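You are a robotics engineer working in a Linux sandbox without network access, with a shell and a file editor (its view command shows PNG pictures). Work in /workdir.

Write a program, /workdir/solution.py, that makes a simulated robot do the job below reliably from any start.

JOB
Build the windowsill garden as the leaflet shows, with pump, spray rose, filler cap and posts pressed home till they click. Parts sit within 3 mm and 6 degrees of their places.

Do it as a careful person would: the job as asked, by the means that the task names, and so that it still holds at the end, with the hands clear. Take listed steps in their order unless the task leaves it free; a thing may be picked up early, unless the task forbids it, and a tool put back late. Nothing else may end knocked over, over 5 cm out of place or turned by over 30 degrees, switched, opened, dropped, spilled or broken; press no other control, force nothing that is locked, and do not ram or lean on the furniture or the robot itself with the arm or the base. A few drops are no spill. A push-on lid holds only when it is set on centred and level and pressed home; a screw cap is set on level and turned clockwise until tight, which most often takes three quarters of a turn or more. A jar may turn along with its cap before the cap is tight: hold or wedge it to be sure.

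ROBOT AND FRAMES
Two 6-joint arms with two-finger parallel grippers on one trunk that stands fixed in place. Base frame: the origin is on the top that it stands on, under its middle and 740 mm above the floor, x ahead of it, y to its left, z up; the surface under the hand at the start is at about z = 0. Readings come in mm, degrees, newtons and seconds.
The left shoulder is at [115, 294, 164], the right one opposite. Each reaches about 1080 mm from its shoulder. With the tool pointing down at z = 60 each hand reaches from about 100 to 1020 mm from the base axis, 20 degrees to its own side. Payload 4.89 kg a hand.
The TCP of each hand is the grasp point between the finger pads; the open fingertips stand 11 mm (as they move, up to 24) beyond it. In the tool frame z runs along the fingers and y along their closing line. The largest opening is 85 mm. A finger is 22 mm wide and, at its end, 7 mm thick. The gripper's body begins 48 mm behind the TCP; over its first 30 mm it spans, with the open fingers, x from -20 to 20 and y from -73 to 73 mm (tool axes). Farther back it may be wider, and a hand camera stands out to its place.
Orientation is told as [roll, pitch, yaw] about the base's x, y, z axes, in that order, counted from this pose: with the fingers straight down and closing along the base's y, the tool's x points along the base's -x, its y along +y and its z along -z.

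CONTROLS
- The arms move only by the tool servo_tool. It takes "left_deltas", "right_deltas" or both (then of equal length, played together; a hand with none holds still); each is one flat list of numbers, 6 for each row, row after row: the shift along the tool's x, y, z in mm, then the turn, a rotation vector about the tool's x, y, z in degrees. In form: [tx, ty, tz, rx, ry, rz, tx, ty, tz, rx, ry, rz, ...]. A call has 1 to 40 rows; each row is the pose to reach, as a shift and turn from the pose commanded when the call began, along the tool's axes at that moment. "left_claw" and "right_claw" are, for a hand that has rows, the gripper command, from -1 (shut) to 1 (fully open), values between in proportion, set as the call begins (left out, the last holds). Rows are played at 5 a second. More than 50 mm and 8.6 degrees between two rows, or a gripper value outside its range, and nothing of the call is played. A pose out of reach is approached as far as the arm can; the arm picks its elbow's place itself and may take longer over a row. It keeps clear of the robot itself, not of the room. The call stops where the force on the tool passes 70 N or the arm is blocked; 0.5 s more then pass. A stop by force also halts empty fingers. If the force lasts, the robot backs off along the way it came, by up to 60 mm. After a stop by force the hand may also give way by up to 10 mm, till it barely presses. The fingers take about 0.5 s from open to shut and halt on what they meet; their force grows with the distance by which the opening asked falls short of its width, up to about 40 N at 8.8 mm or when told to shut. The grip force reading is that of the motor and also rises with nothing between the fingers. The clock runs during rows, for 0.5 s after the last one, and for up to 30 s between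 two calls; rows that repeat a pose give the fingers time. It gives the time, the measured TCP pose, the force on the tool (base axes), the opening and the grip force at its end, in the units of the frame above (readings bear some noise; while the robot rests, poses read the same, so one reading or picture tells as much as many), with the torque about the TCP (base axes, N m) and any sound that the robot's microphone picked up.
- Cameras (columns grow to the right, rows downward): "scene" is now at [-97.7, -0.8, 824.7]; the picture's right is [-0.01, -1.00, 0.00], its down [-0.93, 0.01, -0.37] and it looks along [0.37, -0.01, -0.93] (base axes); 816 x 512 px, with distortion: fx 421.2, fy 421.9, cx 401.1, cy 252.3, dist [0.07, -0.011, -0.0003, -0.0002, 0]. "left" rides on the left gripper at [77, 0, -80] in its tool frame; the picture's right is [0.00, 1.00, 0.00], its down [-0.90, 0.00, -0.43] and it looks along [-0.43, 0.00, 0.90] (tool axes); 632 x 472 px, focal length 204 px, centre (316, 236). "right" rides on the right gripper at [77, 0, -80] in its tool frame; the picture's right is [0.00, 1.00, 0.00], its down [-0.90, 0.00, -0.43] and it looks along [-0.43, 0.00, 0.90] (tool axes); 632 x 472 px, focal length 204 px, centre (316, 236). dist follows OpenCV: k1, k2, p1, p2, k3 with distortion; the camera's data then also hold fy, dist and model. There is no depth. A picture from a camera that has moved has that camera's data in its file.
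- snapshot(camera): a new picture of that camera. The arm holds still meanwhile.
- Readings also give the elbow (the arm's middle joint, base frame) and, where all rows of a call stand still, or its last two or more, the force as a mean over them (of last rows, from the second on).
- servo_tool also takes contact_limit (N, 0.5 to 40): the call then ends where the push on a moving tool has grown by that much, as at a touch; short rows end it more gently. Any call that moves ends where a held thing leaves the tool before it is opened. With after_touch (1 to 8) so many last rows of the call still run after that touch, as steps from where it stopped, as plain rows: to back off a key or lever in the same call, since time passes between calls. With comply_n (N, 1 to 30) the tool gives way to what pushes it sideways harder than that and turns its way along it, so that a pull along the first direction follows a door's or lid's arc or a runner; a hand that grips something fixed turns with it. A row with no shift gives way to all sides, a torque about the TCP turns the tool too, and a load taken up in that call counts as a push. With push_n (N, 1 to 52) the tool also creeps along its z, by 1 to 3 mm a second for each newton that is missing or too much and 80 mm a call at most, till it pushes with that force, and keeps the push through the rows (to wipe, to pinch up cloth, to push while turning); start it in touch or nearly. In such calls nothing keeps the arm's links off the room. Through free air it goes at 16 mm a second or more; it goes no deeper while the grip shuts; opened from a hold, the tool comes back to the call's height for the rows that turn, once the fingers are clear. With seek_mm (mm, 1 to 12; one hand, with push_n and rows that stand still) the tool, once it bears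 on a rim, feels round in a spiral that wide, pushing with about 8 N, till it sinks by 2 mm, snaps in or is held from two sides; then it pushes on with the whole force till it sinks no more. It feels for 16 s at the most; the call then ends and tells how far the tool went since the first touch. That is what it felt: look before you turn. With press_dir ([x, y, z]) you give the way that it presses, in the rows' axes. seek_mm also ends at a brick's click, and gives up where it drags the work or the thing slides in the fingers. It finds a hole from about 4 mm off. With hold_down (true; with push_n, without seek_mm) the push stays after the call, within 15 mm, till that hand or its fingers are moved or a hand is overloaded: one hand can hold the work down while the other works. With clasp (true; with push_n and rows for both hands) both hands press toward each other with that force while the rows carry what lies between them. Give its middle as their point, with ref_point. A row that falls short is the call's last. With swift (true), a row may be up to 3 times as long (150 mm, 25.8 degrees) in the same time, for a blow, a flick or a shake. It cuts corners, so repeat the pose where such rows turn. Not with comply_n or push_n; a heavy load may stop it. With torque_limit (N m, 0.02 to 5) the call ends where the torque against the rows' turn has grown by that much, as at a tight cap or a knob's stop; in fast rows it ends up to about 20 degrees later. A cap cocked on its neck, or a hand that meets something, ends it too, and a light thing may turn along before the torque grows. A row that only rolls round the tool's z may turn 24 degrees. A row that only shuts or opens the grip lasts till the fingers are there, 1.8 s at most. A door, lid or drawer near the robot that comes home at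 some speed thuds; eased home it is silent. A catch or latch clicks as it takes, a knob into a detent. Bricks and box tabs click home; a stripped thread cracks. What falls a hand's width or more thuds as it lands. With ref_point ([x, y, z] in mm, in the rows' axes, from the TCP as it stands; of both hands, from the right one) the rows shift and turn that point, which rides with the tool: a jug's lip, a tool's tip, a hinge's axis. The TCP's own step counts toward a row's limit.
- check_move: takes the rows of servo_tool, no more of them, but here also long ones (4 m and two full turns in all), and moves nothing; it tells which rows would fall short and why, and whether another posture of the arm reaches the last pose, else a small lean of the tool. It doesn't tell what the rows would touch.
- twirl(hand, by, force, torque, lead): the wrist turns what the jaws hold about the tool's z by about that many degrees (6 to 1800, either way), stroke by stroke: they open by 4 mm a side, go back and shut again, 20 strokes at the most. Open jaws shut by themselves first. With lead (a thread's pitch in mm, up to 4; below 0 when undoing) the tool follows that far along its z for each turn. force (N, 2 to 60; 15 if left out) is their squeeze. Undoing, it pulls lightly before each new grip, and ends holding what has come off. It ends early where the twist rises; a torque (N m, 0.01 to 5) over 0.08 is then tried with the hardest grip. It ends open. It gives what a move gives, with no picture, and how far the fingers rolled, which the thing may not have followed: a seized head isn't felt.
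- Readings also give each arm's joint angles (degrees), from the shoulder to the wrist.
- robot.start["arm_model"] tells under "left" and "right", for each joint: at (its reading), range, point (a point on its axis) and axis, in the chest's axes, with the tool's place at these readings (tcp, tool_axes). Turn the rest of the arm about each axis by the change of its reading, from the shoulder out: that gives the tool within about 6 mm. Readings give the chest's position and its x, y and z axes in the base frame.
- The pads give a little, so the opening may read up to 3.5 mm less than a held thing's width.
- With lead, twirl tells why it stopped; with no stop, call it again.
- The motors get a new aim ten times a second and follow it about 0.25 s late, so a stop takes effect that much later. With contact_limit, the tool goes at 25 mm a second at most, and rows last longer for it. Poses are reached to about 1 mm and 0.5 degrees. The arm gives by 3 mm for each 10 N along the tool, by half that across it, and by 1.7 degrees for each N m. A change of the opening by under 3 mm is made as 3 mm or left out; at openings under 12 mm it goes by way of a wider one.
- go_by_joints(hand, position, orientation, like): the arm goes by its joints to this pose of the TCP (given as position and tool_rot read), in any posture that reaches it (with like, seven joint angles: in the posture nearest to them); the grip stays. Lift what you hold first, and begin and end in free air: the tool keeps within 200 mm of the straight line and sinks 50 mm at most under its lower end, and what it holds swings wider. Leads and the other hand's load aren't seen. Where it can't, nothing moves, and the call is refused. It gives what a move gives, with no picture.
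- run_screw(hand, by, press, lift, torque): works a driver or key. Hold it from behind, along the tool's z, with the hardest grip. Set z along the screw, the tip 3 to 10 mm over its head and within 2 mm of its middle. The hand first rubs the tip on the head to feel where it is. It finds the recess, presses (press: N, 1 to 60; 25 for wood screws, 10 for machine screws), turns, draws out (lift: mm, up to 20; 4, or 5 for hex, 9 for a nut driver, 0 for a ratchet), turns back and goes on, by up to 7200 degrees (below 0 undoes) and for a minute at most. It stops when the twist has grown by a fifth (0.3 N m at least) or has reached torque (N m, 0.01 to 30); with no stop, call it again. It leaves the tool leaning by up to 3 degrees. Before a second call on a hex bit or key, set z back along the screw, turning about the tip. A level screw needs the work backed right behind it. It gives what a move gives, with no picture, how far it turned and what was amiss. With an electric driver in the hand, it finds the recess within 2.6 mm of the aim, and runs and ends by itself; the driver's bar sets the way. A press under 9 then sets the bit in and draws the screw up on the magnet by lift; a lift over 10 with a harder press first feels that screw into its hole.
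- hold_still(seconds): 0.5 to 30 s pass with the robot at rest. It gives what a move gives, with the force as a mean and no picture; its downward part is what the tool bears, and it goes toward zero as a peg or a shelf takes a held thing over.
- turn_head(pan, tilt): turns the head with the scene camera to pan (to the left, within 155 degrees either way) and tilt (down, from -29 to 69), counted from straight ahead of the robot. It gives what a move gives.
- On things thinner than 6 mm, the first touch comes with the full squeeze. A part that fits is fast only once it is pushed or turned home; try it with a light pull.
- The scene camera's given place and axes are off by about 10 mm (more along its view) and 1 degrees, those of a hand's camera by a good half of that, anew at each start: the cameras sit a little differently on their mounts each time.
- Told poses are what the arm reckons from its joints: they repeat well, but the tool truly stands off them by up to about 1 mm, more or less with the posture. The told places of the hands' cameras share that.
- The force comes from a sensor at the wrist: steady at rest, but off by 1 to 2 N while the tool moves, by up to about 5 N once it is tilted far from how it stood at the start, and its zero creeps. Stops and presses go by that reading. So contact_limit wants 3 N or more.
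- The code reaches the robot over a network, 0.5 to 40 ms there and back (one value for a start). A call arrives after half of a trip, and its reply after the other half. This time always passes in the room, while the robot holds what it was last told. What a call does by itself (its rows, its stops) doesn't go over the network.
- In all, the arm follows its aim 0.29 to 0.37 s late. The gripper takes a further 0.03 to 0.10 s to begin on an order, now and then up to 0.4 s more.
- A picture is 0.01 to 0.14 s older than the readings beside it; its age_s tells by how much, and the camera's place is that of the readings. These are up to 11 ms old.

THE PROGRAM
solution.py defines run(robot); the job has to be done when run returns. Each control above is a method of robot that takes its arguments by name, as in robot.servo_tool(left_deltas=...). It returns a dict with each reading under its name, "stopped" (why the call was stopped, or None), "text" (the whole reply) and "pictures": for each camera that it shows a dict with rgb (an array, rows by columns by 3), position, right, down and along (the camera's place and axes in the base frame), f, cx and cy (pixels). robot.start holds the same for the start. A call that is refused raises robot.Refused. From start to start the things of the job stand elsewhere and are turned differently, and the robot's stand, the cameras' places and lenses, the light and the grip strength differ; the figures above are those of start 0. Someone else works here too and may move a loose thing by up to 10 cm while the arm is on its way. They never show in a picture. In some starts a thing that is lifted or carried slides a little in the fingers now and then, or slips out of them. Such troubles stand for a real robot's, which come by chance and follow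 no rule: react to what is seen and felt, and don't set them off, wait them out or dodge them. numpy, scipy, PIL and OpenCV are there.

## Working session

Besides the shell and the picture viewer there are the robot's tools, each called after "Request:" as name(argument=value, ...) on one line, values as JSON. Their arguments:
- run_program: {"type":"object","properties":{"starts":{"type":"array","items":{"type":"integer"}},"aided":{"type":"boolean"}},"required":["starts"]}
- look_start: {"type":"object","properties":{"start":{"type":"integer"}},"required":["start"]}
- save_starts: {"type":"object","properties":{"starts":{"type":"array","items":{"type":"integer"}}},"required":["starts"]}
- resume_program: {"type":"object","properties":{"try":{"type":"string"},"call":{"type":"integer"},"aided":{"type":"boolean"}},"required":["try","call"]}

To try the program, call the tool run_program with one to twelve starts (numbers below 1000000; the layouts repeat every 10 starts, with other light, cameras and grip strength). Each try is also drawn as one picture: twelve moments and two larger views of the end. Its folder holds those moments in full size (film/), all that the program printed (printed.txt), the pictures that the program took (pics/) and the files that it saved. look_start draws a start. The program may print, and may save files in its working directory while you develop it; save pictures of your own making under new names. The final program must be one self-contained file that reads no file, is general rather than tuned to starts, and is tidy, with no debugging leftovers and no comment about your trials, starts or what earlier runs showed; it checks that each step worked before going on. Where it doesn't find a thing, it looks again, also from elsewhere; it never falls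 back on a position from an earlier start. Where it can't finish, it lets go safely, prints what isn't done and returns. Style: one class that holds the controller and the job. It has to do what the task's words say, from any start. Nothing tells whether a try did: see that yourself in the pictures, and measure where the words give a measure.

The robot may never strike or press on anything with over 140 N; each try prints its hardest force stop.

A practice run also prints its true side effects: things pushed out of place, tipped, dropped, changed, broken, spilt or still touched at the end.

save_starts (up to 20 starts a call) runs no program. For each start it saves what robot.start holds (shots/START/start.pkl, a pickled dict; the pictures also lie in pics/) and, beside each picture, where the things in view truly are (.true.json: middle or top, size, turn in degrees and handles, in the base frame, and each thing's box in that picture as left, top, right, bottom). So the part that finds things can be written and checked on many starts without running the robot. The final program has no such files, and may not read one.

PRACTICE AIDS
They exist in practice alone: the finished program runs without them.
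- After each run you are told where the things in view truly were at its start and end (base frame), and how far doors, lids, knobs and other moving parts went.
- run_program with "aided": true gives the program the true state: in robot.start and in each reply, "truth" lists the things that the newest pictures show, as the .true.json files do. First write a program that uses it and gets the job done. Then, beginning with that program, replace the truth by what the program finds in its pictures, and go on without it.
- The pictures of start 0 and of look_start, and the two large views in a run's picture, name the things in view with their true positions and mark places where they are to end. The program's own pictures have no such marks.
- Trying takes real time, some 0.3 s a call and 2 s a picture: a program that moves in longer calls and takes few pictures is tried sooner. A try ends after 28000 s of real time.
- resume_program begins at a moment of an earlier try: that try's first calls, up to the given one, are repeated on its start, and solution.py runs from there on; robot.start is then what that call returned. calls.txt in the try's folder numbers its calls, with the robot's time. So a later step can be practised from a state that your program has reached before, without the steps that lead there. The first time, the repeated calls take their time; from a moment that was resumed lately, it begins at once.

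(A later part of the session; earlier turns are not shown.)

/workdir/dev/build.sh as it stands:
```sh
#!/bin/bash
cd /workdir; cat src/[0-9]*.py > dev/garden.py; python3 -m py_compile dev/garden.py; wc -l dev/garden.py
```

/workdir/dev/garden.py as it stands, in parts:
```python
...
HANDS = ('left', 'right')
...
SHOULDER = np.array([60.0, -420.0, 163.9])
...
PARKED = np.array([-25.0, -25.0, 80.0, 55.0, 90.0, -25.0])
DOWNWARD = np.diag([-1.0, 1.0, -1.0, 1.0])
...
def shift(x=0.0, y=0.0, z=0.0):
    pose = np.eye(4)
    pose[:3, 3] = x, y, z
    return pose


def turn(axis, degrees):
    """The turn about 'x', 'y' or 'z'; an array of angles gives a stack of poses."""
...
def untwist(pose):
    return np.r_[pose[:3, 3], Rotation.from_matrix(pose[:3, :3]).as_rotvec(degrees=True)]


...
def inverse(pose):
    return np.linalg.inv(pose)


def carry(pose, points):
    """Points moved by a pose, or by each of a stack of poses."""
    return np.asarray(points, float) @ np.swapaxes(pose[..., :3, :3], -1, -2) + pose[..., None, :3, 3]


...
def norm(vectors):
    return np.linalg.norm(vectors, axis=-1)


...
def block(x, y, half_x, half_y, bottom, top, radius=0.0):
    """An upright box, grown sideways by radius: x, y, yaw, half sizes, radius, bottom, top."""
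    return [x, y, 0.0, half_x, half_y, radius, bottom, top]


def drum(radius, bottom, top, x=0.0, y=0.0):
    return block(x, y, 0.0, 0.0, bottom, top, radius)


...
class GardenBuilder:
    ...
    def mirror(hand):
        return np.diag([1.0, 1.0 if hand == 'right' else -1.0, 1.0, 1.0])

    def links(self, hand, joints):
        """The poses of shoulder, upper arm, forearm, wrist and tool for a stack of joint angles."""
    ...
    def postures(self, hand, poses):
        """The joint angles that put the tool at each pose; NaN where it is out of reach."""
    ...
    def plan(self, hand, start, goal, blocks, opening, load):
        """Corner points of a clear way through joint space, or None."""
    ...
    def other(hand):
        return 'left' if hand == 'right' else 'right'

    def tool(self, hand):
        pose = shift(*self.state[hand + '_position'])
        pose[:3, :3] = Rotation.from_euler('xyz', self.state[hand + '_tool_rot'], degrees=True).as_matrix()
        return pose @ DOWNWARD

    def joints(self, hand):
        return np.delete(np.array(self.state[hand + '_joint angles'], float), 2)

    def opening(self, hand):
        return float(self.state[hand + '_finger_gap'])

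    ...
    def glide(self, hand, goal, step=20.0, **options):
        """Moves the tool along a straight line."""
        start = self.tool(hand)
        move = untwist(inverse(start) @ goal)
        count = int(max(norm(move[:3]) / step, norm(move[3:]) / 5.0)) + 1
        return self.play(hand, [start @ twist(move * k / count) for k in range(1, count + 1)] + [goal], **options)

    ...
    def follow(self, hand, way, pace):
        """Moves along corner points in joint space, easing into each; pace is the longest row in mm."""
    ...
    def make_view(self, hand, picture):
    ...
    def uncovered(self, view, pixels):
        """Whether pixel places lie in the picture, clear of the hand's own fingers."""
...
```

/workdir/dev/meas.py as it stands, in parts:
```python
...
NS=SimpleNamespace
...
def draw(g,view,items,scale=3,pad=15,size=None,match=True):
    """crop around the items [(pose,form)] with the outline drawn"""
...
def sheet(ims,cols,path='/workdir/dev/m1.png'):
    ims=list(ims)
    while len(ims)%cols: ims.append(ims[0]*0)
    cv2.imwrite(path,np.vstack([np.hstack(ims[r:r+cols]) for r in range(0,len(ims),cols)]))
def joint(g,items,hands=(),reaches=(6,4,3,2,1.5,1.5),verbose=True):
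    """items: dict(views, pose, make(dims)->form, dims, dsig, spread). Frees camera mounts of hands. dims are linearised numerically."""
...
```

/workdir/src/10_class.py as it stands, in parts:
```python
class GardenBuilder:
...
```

View /workdir/dev/m1.png

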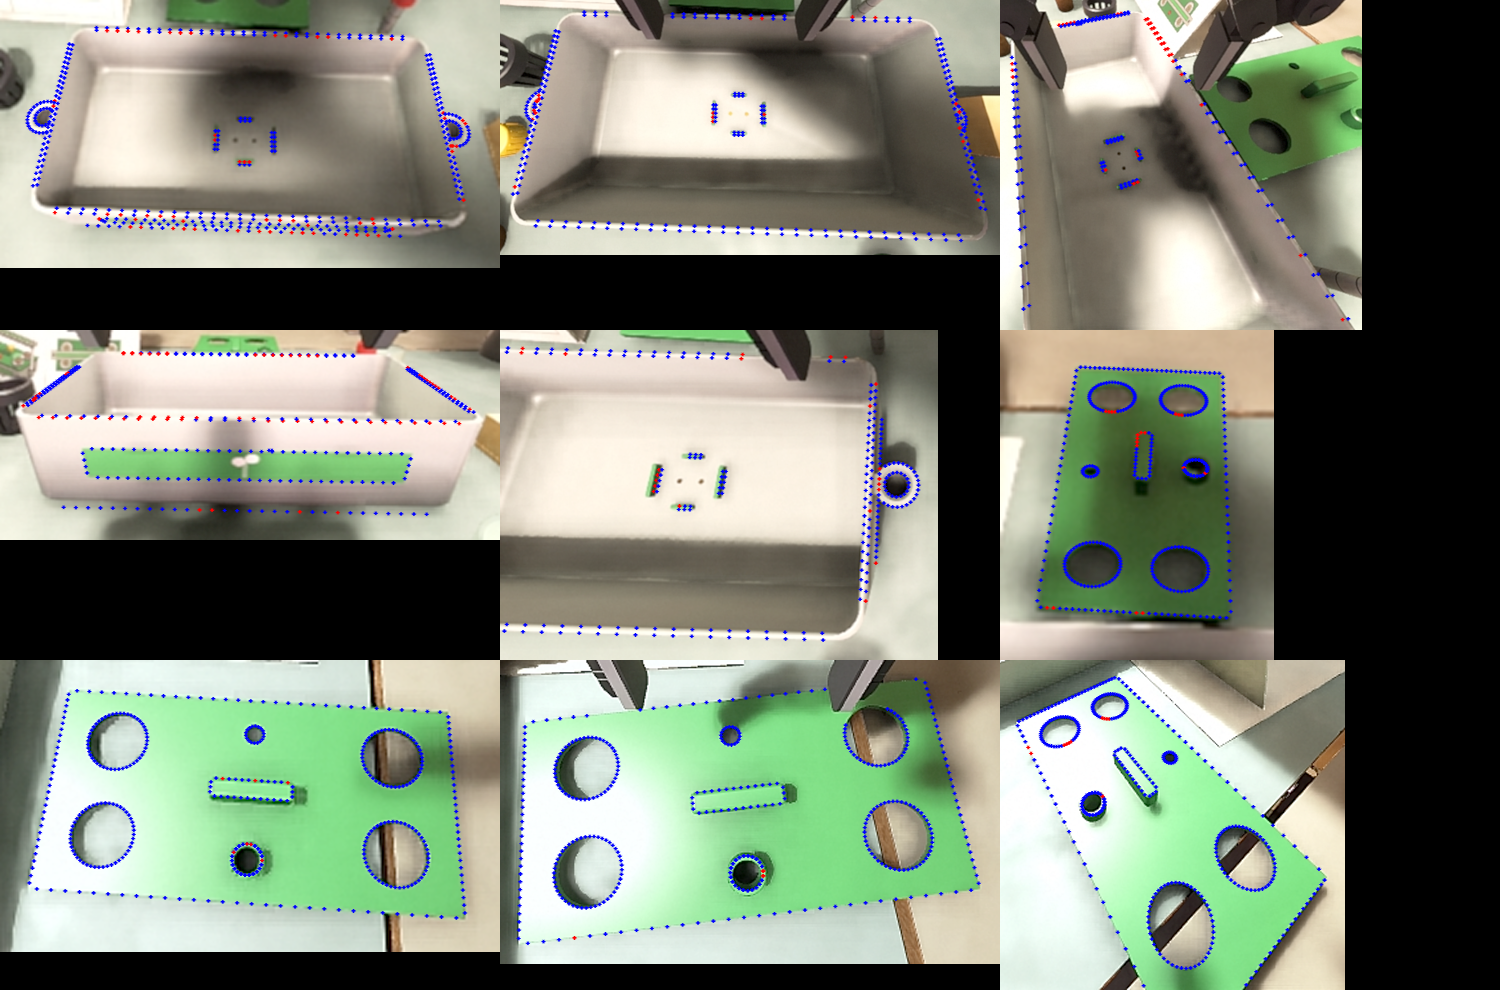

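```bash
cd /workdir
cat >> src/30_motion.py <<'E'
    def travel(self, hand, goal, load=None, pace=45.0):
        """Takes the tool to a pose on a way that is clear of all that is known."""
        target = self.postures(hand, goal)[0]
        for attempt in range(3 if np.isfinite(target).all() else 0):
            way = self.plan(hand, self.joints(hand), target, self.obstacles(), self.opening(hand), load)
            if way is None:
                break
            self.follow(hand, way, pace)
            error = untwist(inverse(self.tool(hand)) @ goal)
            if norm(error[:3]) < 3 and norm(error[3:]) < 1.5:
                return True
        return False

    def park(self, hand):
        if np.abs(self.joints(hand) - PARKED).max() > 3:
            self.travel(hand, self.links(hand, PARKED)[-1][0])

    def rise(self, hand):
        """Lifts a hand straight out of surroundings that are not known yet."""
        pose = self.tool(hand)
        inward = carry(self.mirror(hand), [SHOULDER])[0, :2] - pose[:2, 3]
        drawn = inward * max(1 - 560 / norm(inward), 0)
        self.glide(hand, shift(z=max(340 - pose[2, 3], 0)) @ pose, 40)
        self.glide(hand, shift(*drawn, 470 - pose[2, 3]) @ pose, 40)

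E
cat > dev/harness.py <<'E'
import sys; sys.path.insert(0,'/workdir/dev')
import pickle, time
from garden import *
import garden as G
class Rec(GardenBuilder):
    def __init__(s,robot):
        super().__init__(robot); s.allviews=[]; s.t0=time.time(); s.truth={}
    def snap(s,hand):
        r=s.robot.snapshot(camera=hand); v=s.make_view(hand,r['pictures'][hand]); v.truth=r.get('truth'); v.tag=getattr(s,'tag',''); v.time=s.state['time']; v.index=len(s.allviews); s.allviews.append(v); return v
    def dump(s,name='views.pkl'):
        out=[]
        for v in s.allviews:
            d=dict(vars(v)); d['maps']={}; out.append(SimpleNamespace(**d))
        pickle.dump(dict(views=out,mount=s.mount,things=getattr(s,'things',None),state={k:v for k,v in s.state.items() if k!='pictures'}),open(name,'wb'))
E
dev/build.sh
cat > solution.py <<'E'
import sys; sys.path.insert(0,'/workdir/dev')
from harness import *
class D(Rec):
    def obstacles(s):
        return np.array([drum(45,0,70),block(-27,-10,97,35,60,100)]+[drum(25,z,z+60,-14-(z-70)*0.2) for z in range(100,900,60)]+[block(1000,0,650,1500,0,420)])
def run(robot):
    g=D(robot)
    for h in HANDS: g.rise(h)
    for h in HANDS:
        g.park(g.other(h)); m=g.mirror(h)
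        for x,y,yaw,pitch in ((480,-150,0,-22),(480,-150,-75,0),(480,-150,80,0),(400,-150,140,8)):
            ok=g.travel(h,m@shift(x,y,470)@turn('z',yaw)@turn('y',pitch)@DOWNWARD@m); g.snap(h)
            if not ok: print('no',h,yaw,g.joints(h))
    g.dump(); print(time.time()-g.t0)
E
```

```text
544 dev/garden.py
```

Request:
run_program(starts=[0,1,2,3,4,5,6,7,8,9], aided=true)

```text
start 0: the program ran to its end; ended at 45 s after 22 calls; force stops 0; side effects: none; picture: runs/008_start0/film.png
truly, at the start (base frame, mm): planting deck middle [363.0, -183.0, 16.0], turned -127.0 degrees; slotted basket middle [300.0, 443.0, 23.0], turned -37.0 degrees; cress pod middle [511.0, 323.0, 32.0], turned 44.0 degrees; growing dome middle [233.0, 376.0, 22.0], turned 19.0 degrees; slotted basket middle [568.0, 579.0, 23.0], turned 11.0 degrees; cress pod middle [404.0, 333.0, 32.0], turned -10.0 degrees; growing dome middle [79.0, 174.0, 22.0], turned 120.0 degrees; slotted basket middle [589.0, 418.0, 23.0], turned 68.0 degrees; cress pod middle [178.0, 261.0, 32.0], turned 117.0 degrees; growing dome middle [72.0, 59.0, 22.0], turned -138.0 degrees; slotted basket middle [619.0, 327.0, 23.0], turned -3.0 degrees; cress pod middle [508.0, 205.0, 32.0], turned -52.0 degrees; growing dome middle [183.0, -126.0, 22.0], turned 21.0 degrees; dipstick middle [300.0, 268.0, 35.0], turned 13.0 degrees; lamp bar middle [-76.0, -142.0, 8.0], turned -48.0 degrees; small pump middle [484.0, 41.0, 16.0], turned -137.0 degrees
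truly, at the end (base frame, mm): planting deck middle [363.0, -183.0, 16.0], turned -127.0 degrees; slotted basket middle [300.0, 443.0, 23.0], turned -37.0 degrees; cress pod middle [511.0, 323.0, 32.0], turned 44.0 degrees; growing dome middle [233.0, 376.0, 22.0], turned 19.0 degrees; slotted basket middle [568.0, 579.0, 23.0], turned 11.0 degrees; cress pod middle [404.0, 333.0, 32.0], turned -10.0 degrees; growing dome middle [79.0, 174.0, 22.0], turned 120.0 degrees; slotted basket middle [589.0, 418.0, 23.0], turned 68.0 degrees; cress pod middle [178.0, 261.0, 32.0], turned 117.0 degrees; growing dome middle [72.0, 59.0, 22.0], turned -138.0 degrees; slotted basket middle [619.0, 327.0, 23.0], turned -3.0 degrees; cress pod middle [508.0, 205.0, 32.0], turned -52.0 degrees; growing dome middle [183.0, -126.0, 22.0], turned 21.0 degrees; dipstick middle [300.0, 268.0, 35.0], turned 13.0 degrees; lamp bar middle [-76.0, -142.0, 8.0], turned -48.0 degrees; small pump middle [484.0, 41.0, 16.0], turned -137.0 degrees
46.65370512008667

start 1: the program ran to its end; ended at 43 s after 22 calls; force stops 0; side effects: none; picture: runs/008_start1/film.png
truly, at the start (base frame, mm): planting deck middle [471.0, -466.0, 16.0], turned 96.0 degrees; slotted basket middle [772.0, 80.0, 23.0], turned -33.0 degrees; cress pod middle [1015.0, 17.0, 32.0], turned -67.0 degrees; growing dome middle [405.0, 54.0, 22.0], turned 66.0 degrees; slotted basket middle [851.0, -140.0, 23.0], turned 179.0 degrees; cress pod middle [1082.0, -123.0, 32.0], turned 118.0 degrees; growing dome middle [550.0, -2.0, 22.0], turned -162.0 degrees; slotted basket middle [754.0, -70.0, 23.0], turned -52.0 degrees; cress pod middle [865.0, -224.0, 32.0], turned -68.0 degrees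; growing dome middle [289.0, -388.0, 22.0], turned -118.0 degrees; slotted basket middle [928.0, -65.0, 23.0], turned 126.0 degrees; cress pod middle [1010.0, -111.0, 32.0], turned 18.0 degrees; growing dome middle [263.0, -72.0, 22.0], turned -9.0 degrees; dipstick middle [154.0, -44.0, 35.0], turned -80.0 degrees; lamp bar middle [133.0, -241.0, 8.0], turned -5.0 degrees; small pump middle [787.0, -225.0, 16.0], turned -38.0 degrees
truly, at the end (base frame, mm): planting deck middle [471.0, -466.0, 16.0], turned 96.0 degrees; slotted basket middle [772.0, 80.0, 23.0], turned -33.0 degrees; cress pod middle [1015.0, 17.0, 32.0], turned -67.0 degrees; growing dome middle [405.0, 54.0, 22.0], turned 66.0 degrees; slotted basket middle [851.0, -140.0, 23.0], turned 179.0 degrees; cress pod middle [1082.0, -123.0, 32.0], turned 118.0 degrees; growing dome middle [550.0, -2.0, 22.0], turned -162.0 degrees; slotted basket middle [754.0, -70.0, 23.0], turned -52.0 degrees; cress pod middle [865.0, -224.0, 32.0], turned -68.0 degrees; growing dome middle [289.0, -388.0, 22.0], turned -118.0 degrees; slotted basket middle [928.0, -65.0, 23.0], turned 126.0 degrees; cress pod middle [1010.0, -111.0, 32.0], turned 18.0 degrees; growing dome middle [263.0, -72.0, 22.0], turned -9.0 degrees; dipstick middle [154.0, -44.0, 35.0], turned -80.0 degrees; lamp bar middle [133.0, -241.0, 8.0], turned -5.0 degrees; small pump middle [787.0, -225.0, 16.0], turned -38.0 degrees
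42.560940742492676

start 2: the program ran to its end; ended at 46 s after 22 calls; force stops 0; side effects: none; picture: runs/008_start2/film.png
truly, at the start (base frame, mm): planting deck middle [435.0, -94.0, 16.0], turned -139.0 degrees; slotted basket middle [265.0, 351.0, 23.0], turned 19.0 degrees; cress pod middle [470.0, 204.0, 32.0], turned -8.0 degrees; growing dome middle [108.0, 206.0, 22.0], turned 66.0 degrees; slotted basket middle [195.0, 271.0, 23.0], turned -10.0 degrees; cress pod middle [530.0, 255.0, 32.0], turned -16.0 degrees; growing dome middle [-121.0, -148.0, 22.0], turned 133.0 degrees; slotted basket middle [365.0, 282.0, 23.0], turned -35.0 degrees; cress pod middle [557.0, 179.0, 32.0], turned -124.0 degrees; growing dome middle [225.0, 161.0, 22.0], turned -66.0 degrees; slotted basket middle [469.0, 366.0, 23.0], turned 145.0 degrees; cress pod middle [562.0, 331.0, 32.0], turned 41.0 degrees; growing dome middle [193.0, -201.0, 22.0], turned 150.0 degrees; dipstick middle [141.0, 125.0, 35.0], turned 142.0 degrees; lamp bar middle [-7.0, -181.0, 8.0], turned -51.0 degrees; spray rose middle [519.0, 544.0, 13.0], turned 177.0 degrees
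truly, at the end (base frame, mm): planting deck middle [435.0, -94.0, 16.0], turned -139.0 degrees; slotted basket middle [265.0, 351.0, 23.0], turned 19.0 degrees; cress pod middle [470.0, 204.0, 32.0], turned -8.0 degrees; growing dome middle [108.0, 206.0, 22.0], turned 66.0 degrees; slotted basket middle [195.0, 271.0, 23.0], turned -10.0 degrees; cress pod middle [530.0, 255.0, 32.0], turned -16.0 degrees; growing dome middle [-121.0, -148.0, 22.0], turned 133.0 degrees; slotted basket middle [365.0, 282.0, 23.0], turned -35.0 degrees; cress pod middle [557.0, 179.0, 32.0], turned -124.0 degrees; growing dome middle [225.0, 161.0, 22.0], turned -66.0 degrees; slotted basket middle [469.0, 366.0, 23.0], turned 145.0 degrees; cress pod middle [562.0, 331.0, 32.0], turned 41.0 degrees; growing dome middle [193.0, -201.0, 22.0], turned 150.0 degrees; dipstick middle [141.0, 125.0, 35.0], turned 142.0 degrees; lamp bar middle [-7.0, -181.0, 8.0], turned -51.0 degrees; small pump middle [228.0, 471.0, 16.0], turned 101.0 degrees
48.54488229751587

start 3: the program ran to its end; ended at 44 s after 22 calls; force stops 0; side effects: none; picture: runs/008_start3/film.png
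truly, at the start (base frame, mm): planting deck middle [540.0, -395.0, 16.0], turned 87.0 degrees; slotted basket middle [774.0, 102.0, 23.0], turned 49.0 degrees; cress pod middle [842.0, -139.0, 32.0], turned -28.0 degrees; growing dome middle [341.0, 90.0, 22.0], turned -111.0 degrees; slotted basket middle [1011.0, -18.0, 23.0], turned 178.0 degrees; cress pod middle [911.0, -131.0, 32.0], turned 60.0 degrees; growing dome middle [416.0, 6.0, 22.0], turned -100.0 degrees; slotted basket middle [756.0, -182.0, 23.0], turned -164.0 degrees; cress pod middle [1002.0, -132.0, 32.0], turned 124.0 degrees; growing dome middle [348.0, -333.0, 22.0], turned -149.0 degrees; slotted basket middle [903.0, 162.0, 23.0], turned 108.0 degrees; cress pod middle [760.0, -28.0, 32.0], turned -153.0 degrees; growing dome middle [7.0, -117.0, 22.0], turned 18.0 degrees; dipstick middle [403.0, -254.0, 35.0], turned 91.0 degrees; lamp bar middle [119.0, -171.0, 8.0], turned -96.0 degrees; small pump middle [524.0, 79.0, 16.0], turned 45.0 degrees
truly, at the end (base frame, mm): planting deck middle [540.0, -395.0, 16.0], turned 87.0 degrees; slotted basket middle [774.0, 102.0, 23.0], turned 49.0 degrees; cress pod middle [842.0, -139.0, 32.0], turned -28.0 degrees; growing dome middle [341.0, 90.0, 22.0], turned -111.0 degrees; slotted basket middle [1011.0, -18.0, 23.0], turned 178.0 degrees; cress pod middle [911.0, -131.0, 32.0], turned 60.0 degrees; growing dome middle [416.0, 6.0, 22.0], turned -100.0 degrees; slotted basket middle [756.0, -182.0, 23.0], turned -164.0 degrees; cress pod middle [1002.0, -132.0, 32.0], turned 124.0 degrees; growing dome middle [348.0, -333.0, 22.0], turned -149.0 degrees; slotted basket middle [903.0, 162.0, 23.0], turned 108.0 degrees; cress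 pod middle [760.0, -28.0, 32.0], turned -153.0 degrees; growing dome middle [7.0, -117.0, 22.0], turned 18.0 degrees; dipstick middle [403.0, -254.0, 35.0], turned 91.0 degrees; lamp bar middle [119.0, -171.0, 8.0], turned -96.0 degrees; small pump middle [524.0, 79.0, 16.0], turned 45.0 degrees
42.8088538646698

start 4: the program ran to its end; ended at 46 s after 22 calls; force stops 0; side effects: none; picture: runs/008_start4/film.png
truly, at the start (base frame, mm): planting deck middle [406.0, -96.0, 16.0], turned -121.0 degrees; slotted basket middle [271.0, 243.0, 23.0], turned 84.0 degrees; cress pod middle [424.0, 397.0, 32.0], turned 178.0 degrees; growing dome middle [211.0, -190.0, 22.0], turned -147.0 degrees; slotted basket middle [445.0, 606.0, 23.0], turned -77.0 degrees; cress pod middle [559.0, 432.0, 32.0], turned 21.0 degrees; growing dome middle [-46.0, -319.0, 22.0], turned 163.0 degrees; slotted basket middle [379.0, 341.0, 23.0], turned 37.0 degrees; cress pod middle [234.0, 328.0, 32.0], turned 95.0 degrees; growing dome middle [160.0, 210.0, 22.0], turned 126.0 degrees; slotted basket middle [660.0, 501.0, 23.0], turned -52.0 degrees; cress pod middle [345.0, 465.0, 32.0], turned -3.0 degrees; growing dome middle [105.0, 111.0, 22.0], turned -61.0 degrees; dipstick middle [16.0, 94.0, 35.0], turned -147.0 degrees; lamp bar middle [93.0, -299.0, 8.0], turned 140.0 degrees; small pump middle [626.0, 356.0, 16.0], turned 96.0 degrees
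truly, at the end (base frame, mm): planting deck middle [406.0, -96.0, 16.0], turned -121.0 degrees; slotted basket middle [271.0, 243.0, 23.0], turned 84.0 degrees; cress pod middle [424.0, 397.0, 32.0], turned 178.0 degrees; growing dome middle [211.0, -190.0, 22.0], turned -147.0 degrees; slotted basket middle [445.0, 606.0, 23.0], turned -77.0 degrees; cress pod middle [559.0, 432.0, 32.0], turned 21.0 degrees; growing dome middle [-46.0, -319.0, 22.0], turned 163.0 degrees; slotted basket middle [379.0, 341.0, 23.0], turned 37.0 degrees; cress pod middle [234.0, 328.0, 32.0], turned 95.0 degrees; growing dome middle [160.0, 210.0, 22.0], turned 126.0 degrees; slotted basket middle [660.0, 501.0, 23.0], turned -52.0 degrees; cress pod middle [345.0, 465.0, 32.0], turned -3.0 degrees; growing dome middle [105.0, 111.0, 22.0], turned -61.0 degrees; dipstick middle [16.0, 94.0, 35.0], turned -147.0 degrees; lamp bar middle [93.0, -299.0, 8.0], turned 140.0 degrees; small pump middle [626.0, 356.0, 16.0], turned 96.0 degrees
48.88739585876465

start 5: the program ran to its end; ended at 46 s after 22 calls; force stops 0; side effects: none; picture: runs/008_start5/film.png
truly, at the start (base frame, mm): planting deck middle [487.0, -120.0, 16.0], turned -145.0 degrees; slotted basket middle [656.0, 327.0, 23.0], turned -109.0 degrees; cress pod middle [517.0, 240.0, 32.0], turned -3.0 degrees; slotted basket middle [499.0, 430.0, 23.0], turned -98.0 degrees; cress pod middle [749.0, 537.0, 32.0], turned 64.0 degrees; cress pod middle [399.0, 520.0, 32.0], turned 144.0 degrees; slotted basket middle [450.0, 274.0, 23.0], turned 32.0 degrees; cress pod middle [631.0, 165.0, 32.0], turned 0.0 degrees; growing dome middle [328.0, -239.0, 22.0], turned -70.0 degrees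; small pump middle [786.0, 340.0, 16.0], turned 71.0 degrees; spray rose middle [750.0, 399.0, 13.0], turned 144.0 degrees; filler cap middle [568.0, 197.0, 9.0], turned -66.0 degrees; basil punnet middle [874.0, 627.0, 203.0], turned 125.0 degrees; garden tank middle [386.0, 61.0, 34.0], turned -141.0 degrees; mustard punnet middle [959.0, 522.0, 209.0], turned 128.0 degrees; leaflet middle [821.0, 128.0, 133.0], turned -139.0 degrees
truly, at the end (base frame, mm): planting deck middle [487.0, -120.0, 16.0], turned -145.0 degrees; slotted basket middle [656.0, 327.0, 23.0], turned -109.0 degrees; cress pod middle [517.0, 240.0, 32.0], turned -3.0 degrees; growing dome middle [99.0, 121.0, 22.0], turned -7.0 degrees; slotted basket middle [499.0, 430.0, 23.0], turned -98.0 degrees; cress pod middle [749.0, 537.0, 32.0], turned 64.0 degrees; growing dome middle [255.0, 153.0, 22.0], turned -22.0 degrees; slotted basket middle [275.0, 345.0, 23.0], turned 65.0 degrees; cress pod middle [399.0, 520.0, 32.0], turned 144.0 degrees; growing dome middle [151.0, 28.0, 22.0], turned -72.0 degrees; slotted basket middle [450.0, 274.0, 23.0], turned 32.0 degrees; cress pod middle [631.0, 165.0, 32.0], turned 0.0 degrees; growing dome middle [328.0, -239.0, 22.0], turned -70.0 degrees; dipstick middle [196.0, -199.0, 35.0], turned -177.0 degrees; lamp bar middle [-55.0, -133.0, 8.0], turned -59.0 degrees; small pump middle [786.0, 340.0, 16.0], turned 71.0 degrees
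47.53378200531006

start 6: the program ran to its end; ended at 45 s after 22 calls; force stops 0; side effects: none; picture: runs/008_start6/film.png
truly, at the start (base frame, mm): planting deck middle [364.0, -97.0, 16.0], turned -133.0 degrees; slotted basket middle [221.0, 259.0, 23.0], turned 8.0 degrees; cress pod middle [654.0, 361.0, 32.0], turned 14.0 degrees; growing dome middle [156.0, -158.0, 22.0], turned 60.0 degrees; slotted basket middle [292.0, 406.0, 23.0], turned -45.0 degrees; cress pod middle [494.0, 378.0, 32.0], turned 106.0 degrees; growing dome middle [-75.0, -62.0, 22.0], turned -40.0 degrees; slotted basket middle [430.0, 331.0, 23.0], turned 131.0 degrees; cress pod middle [517.0, 463.0, 32.0], turned -74.0 degrees; growing dome middle [-38.0, 94.0, 22.0], turned -19.0 degrees; slotted basket middle [575.0, 294.0, 23.0], turned -140.0 degrees; cress pod middle [479.0, 263.0, 32.0], turned -17.0 degrees; growing dome middle [98.0, -253.0, 22.0], turned 75.0 degrees; dipstick middle [118.0, 177.0, 35.0], turned -47.0 degrees; lamp bar middle [-176.0, -189.0, 8.0], turned -80.0 degrees; small pump middle [202.0, 347.0, 16.0], turned -76.0 degrees
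truly, at the end (base frame, mm): planting deck middle [364.0, -97.0, 16.0], turned -133.0 degrees; slotted basket middle [221.0, 259.0, 23.0], turned 8.0 degrees; cress pod middle [654.0, 361.0, 32.0], turned 14.0 degrees; growing dome middle [156.0, -158.0, 22.0], turned 60.0 degrees; slotted basket middle [292.0, 406.0, 23.0], turned -45.0 degrees; cress pod middle [494.0, 378.0, 32.0], turned 106.0 degrees; growing dome middle [-75.0, -62.0, 22.0], turned -40.0 degrees; slotted basket middle [430.0, 331.0, 23.0], turned 131.0 degrees; cress pod middle [517.0, 463.0, 32.0], turned -74.0 degrees; growing dome middle [-38.0, 94.0, 22.0], turned -19.0 degrees; slotted basket middle [575.0, 294.0, 23.0], turned -140.0 degrees; cress pod middle [479.0, 263.0, 32.0], turned -17.0 degrees; growing dome middle [98.0, -253.0, 22.0], turned 75.0 degrees; dipstick middle [118.0, 177.0, 35.0], turned -47.0 degrees; lamp bar middle [-176.0, -189.0, 8.0], turned -80.0 degrees; small pump middle [202.0, 347.0, 16.0], turned -76.0 degrees
47.83426547050476

start 7: the program ran to its end; ended at 44 s after 22 calls; force stops 0; side effects: none; picture: runs/008_start7/film.png
truly, at the start (base frame, mm): planting deck middle [539.0, -365.0, 16.0], turned -63.0 degrees; slotted basket middle [602.0, 155.0, 23.0], turned 82.0 degrees; cress pod middle [903.0, -119.0, 32.0], turned 120.0 degrees; growing dome middle [495.0, 191.0, 22.0], turned 164.0 degrees; slotted basket middle [485.0, 82.0, 23.0], turned 148.0 degrees; cress pod middle [939.0, 56.0, 32.0], turned -76.0 degrees; growing dome middle [356.0, -255.0, 22.0], turned -153.0 degrees; slotted basket middle [992.0, -80.0, 23.0], turned 64.0 degrees; cress pod middle [1005.0, 7.0, 32.0], turned -106.0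 degrees; growing dome middle [373.0, 108.0, 22.0], turned -35.0 degrees; slotted basket middle [594.0, 48.0, 23.0], turned -130.0 degrees; cress pod middle [842.0, -40.0, 32.0], turned 30.0 degrees; growing dome middle [207.0, 26.0, 22.0], turned -2.0 degrees; dipstick middle [121.0, -192.0, 35.0], turned 9.0 degrees; lamp bar middle [122.0, 29.0, 8.0], turned -89.0 degrees; small pump middle [705.0, 115.0, 16.0], turned 68.0 degrees
truly, at the end (base frame, mm): planting deck middle [539.0, -365.0, 16.0], turned -63.0 degrees; slotted basket middle [602.0, 155.0, 23.0], turned 82.0 degrees; cress pod middle [903.0, -119.0, 32.0], turned 120.0 degrees; growing dome middle [495.0, 191.0, 22.0], turned 164.0 degrees; slotted basket middle [485.0, 82.0, 23.0], turned 148.0 degrees; cress pod middle [939.0, 56.0, 32.0], turned -76.0 degrees; growing dome middle [356.0, -255.0, 22.0], turned -153.0 degrees; slotted basket middle [992.0, -80.0, 23.0], turned 64.0 degrees; cress pod middle [1005.0, 7.0, 32.0], turned -106.0 degrees; growing dome middle [373.0, 108.0, 22.0], turned -35.0 degrees; slotted basket middle [594.0, 48.0, 23.0], turned -130.0 degrees; cress pod middle [842.0, -40.0, 32.0], turned 30.0 degrees; growing dome middle [207.0, 26.0, 22.0], turned -2.0 degrees; dipstick middle [121.0, -192.0, 35.0], turned 9.0 degrees; lamp bar middle [122.0, 29.0, 8.0], turned -89.0 degrees; small pump middle [705.0, 115.0, 16.0], turned 68.0 degrees
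40.826112270355225

start 8: the program ran to its end; ended at 44 s after 22 calls; force stops 0; side effects: none; picture: runs/008_start8/film.png
truly, at the start (base frame, mm): planting deck middle [335.0, -359.0, 16.0], turned 44.0 degrees; slotted basket middle [482.0, 30.0, 23.0], turned 104.0 degrees; cress pod middle [836.0, 87.0, 32.0], turned 58.0 degrees; growing dome middle [233.0, 164.0, 22.0], turned -88.0 degrees; slotted basket middle [711.0, 162.0, 23.0], turned -177.0 degrees; cress pod middle [749.0, -78.0, 32.0], turned 175.0 degrees; slotted basket middle [401.0, 151.0, 23.0], turned -120.0 degrees; cress pod middle [728.0, -4.0, 32.0], turned -31.0 degrees; growing dome middle [-201.0, -29.0, 22.0], turned 133.0 degrees; slotted basket middle [782.0, 214.0, 23.0], turned -1.0 degrees; cress pod middle [576.0, 43.0, 32.0], turned -171.0 degrees; growing dome middle [76.0, 76.0, 22.0], turned -95.0 degrees; dipstick middle [348.0, 65.0, 35.0], turned 2.0 degrees; lamp bar middle [-93.0, -121.0, 8.0], turned -84.0 degrees; small pump middle [685.0, -92.0, 16.0], turned -27.0 degrees; spray rose middle [668.0, 53.0, 13.0], turned -151.0 degrees
truly, at the end (base frame, mm): planting deck middle [335.0, -359.0, 16.0], turned 44.0 degrees; slotted basket middle [482.0, 30.0, 23.0], turned 104.0 degrees; cress pod middle [836.0, 87.0, 32.0], turned 58.0 degrees; growing dome middle [233.0, 164.0, 22.0], turned -88.0 degrees; slotted basket middle [711.0, 162.0, 23.0], turned -177.0 degrees; cress pod middle [749.0, -78.0, 32.0], turned 175.0 degrees; growing dome middle [76.0, -292.0, 22.0], turned 82.0 degrees; slotted basket middle [401.0, 151.0, 23.0], turned -120.0 degrees; cress pod middle [728.0, -4.0, 32.0], turned -31.0 degrees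; growing dome middle [-201.0, -29.0, 22.0], turned 133.0 degrees; slotted basket middle [782.0, 214.0, 23.0], turned -1.0 degrees; cress pod middle [576.0, 43.0, 32.0], turned -171.0 degrees; growing dome middle [76.0, 76.0, 22.0], turned -95.0 degrees; dipstick middle [348.0, 65.0, 35.0], turned 2.0 degrees; lamp bar middle [-93.0, -121.0, 8.0], turned -84.0 degrees; small pump middle [685.0, -92.0, 16.0], turned -27.0 degrees
46.57639956474304

start 9: the program ran to its end; ended at 43 s after 22 calls; force stops 0; side effects: none; picture: runs/008_start9/film.png
truly, at the start (base frame, mm): planting deck middle [414.0, -327.0, 16.0], turned -139.0 degrees; slotted basket middle [1028.0, 185.0, 23.0], turned -52.0 degrees; cress pod middle [964.0, 120.0, 32.0], turned 14.0 degrees; slotted basket middle [812.0, 281.0, 23.0], turned -178.0 degrees; cress pod middle [1055.0, -2.0, 32.0], turned -90.0 degrees; growing dome middle [296.0, 3.0, 22.0], turned 169.0 degrees; slotted basket middle [661.0, 212.0, 23.0], turned 105.0 degrees; cress pod middle [963.0, -107.0, 32.0], turned 0.0 degrees; growing dome middle [55.0, -99.0, 22.0], turned 108.0 degrees; slotted basket middle [787.0, 106.0, 23.0], turned -19.0 degrees; cress pod middle [688.0, 113.0, 32.0], turned 174.0 degrees; growing dome middle [378.0, 101.0, 22.0], turned 119.0 degrees; dipstick middle [557.0, 63.0, 35.0], turned 61.0 degrees; lamp bar middle [156.0, -92.0, 8.0], turned -82.0 degrees; small pump middle [834.0, -109.0, 16.0], turned 24.0 degrees; spray rose middle [798.0, -11.0, 13.0], turned -21.0 degrees
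truly, at the end (base frame, mm): planting deck middle [414.0, -327.0, 16.0], turned -139.0 degrees; slotted basket middle [1028.0, 185.0, 23.0], turned -52.0 degrees; cress pod middle [964.0, 120.0, 32.0], turned 14.0 degrees; growing dome middle [76.0, -287.0, 22.0], turned 145.0 degrees; slotted basket middle [812.0, 281.0, 23.0], turned -178.0 degrees; cress pod middle [1055.0, -2.0, 32.0], turned -90.0 degrees; growing dome middle [296.0, 3.0, 22.0], turned 169.0 degrees; slotted basket middle [661.0, 212.0, 23.0], turned 105.0 degrees; cress pod middle [963.0, -107.0, 32.0], turned 0.0 degrees; growing dome middle [55.0, -99.0, 22.0], turned 108.0 degrees; slotted basket middle [787.0, 106.0, 23.0], turned -19.0 degrees; cress pod middle [688.0, 113.0, 32.0], turned 174.0 degrees; growing dome middle [378.0, 101.0, 22.0], turned 119.0 degrees; dipstick middle [557.0, 63.0, 35.0], turned 61.0 degrees; lamp bar middle [156.0, -92.0, 8.0], turned -82.0 degrees; small pump middle [834.0, -109.0, 16.0], turned 24.0 degrees
39.74189329147339
```

```bash
cd /workdir
cat >> dev/meas.py <<'E'
def load(path):
    d=pickle.load(open(path,'rb')); st=dict(d['state']); st['pictures']={}
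    g=GardenBuilder(NS(start=st)); g.saved=d
    return g,d['views']
def truth(V):
    T={}
    for v in V:
        for t in (v.truth or []): T[(t['name'],round(t['centre'][0]/8),round(t['centre'][1]/8))]=t
    return list(T.values())
E
cd dev; python3 - <<'E'
from meas import *
g,V=load('/workdir/runs/008_start6/views.pkl')
sheet([cv2.resize(v.rgb[:350][::-1,::-1,::-1],None,fx=0.8,fy=0.8,interpolation=cv2.INTER_AREA) for v in V]+[cv2.resize(V[0].rgb[:350,:,::-1]*(g.uncovered(V[0],np.stack(np.meshgrid(np.arange(632),np.arange(350)),-1))[...,None]*0.5+0.5),None,fx=0.8,fy=0.8).astype(np.uint8)],3)
for s in range(10):
    g,V=load(f'/workdir/runs/008_start{s}/views.pkl'); print(s,[(t['name'],t['centre'],t['yaw'],t['size']) for t in truth(V) if t['name'] not in ('cress pod','growing dome','slotted basket','dipstick','lamp bar','planting deck','small pump','spray rose','filler cap')])
E
```

```text
0 []
1 []
2 []
3 []
4 []
5 []
6 []
7 []
8 []
9 []
```

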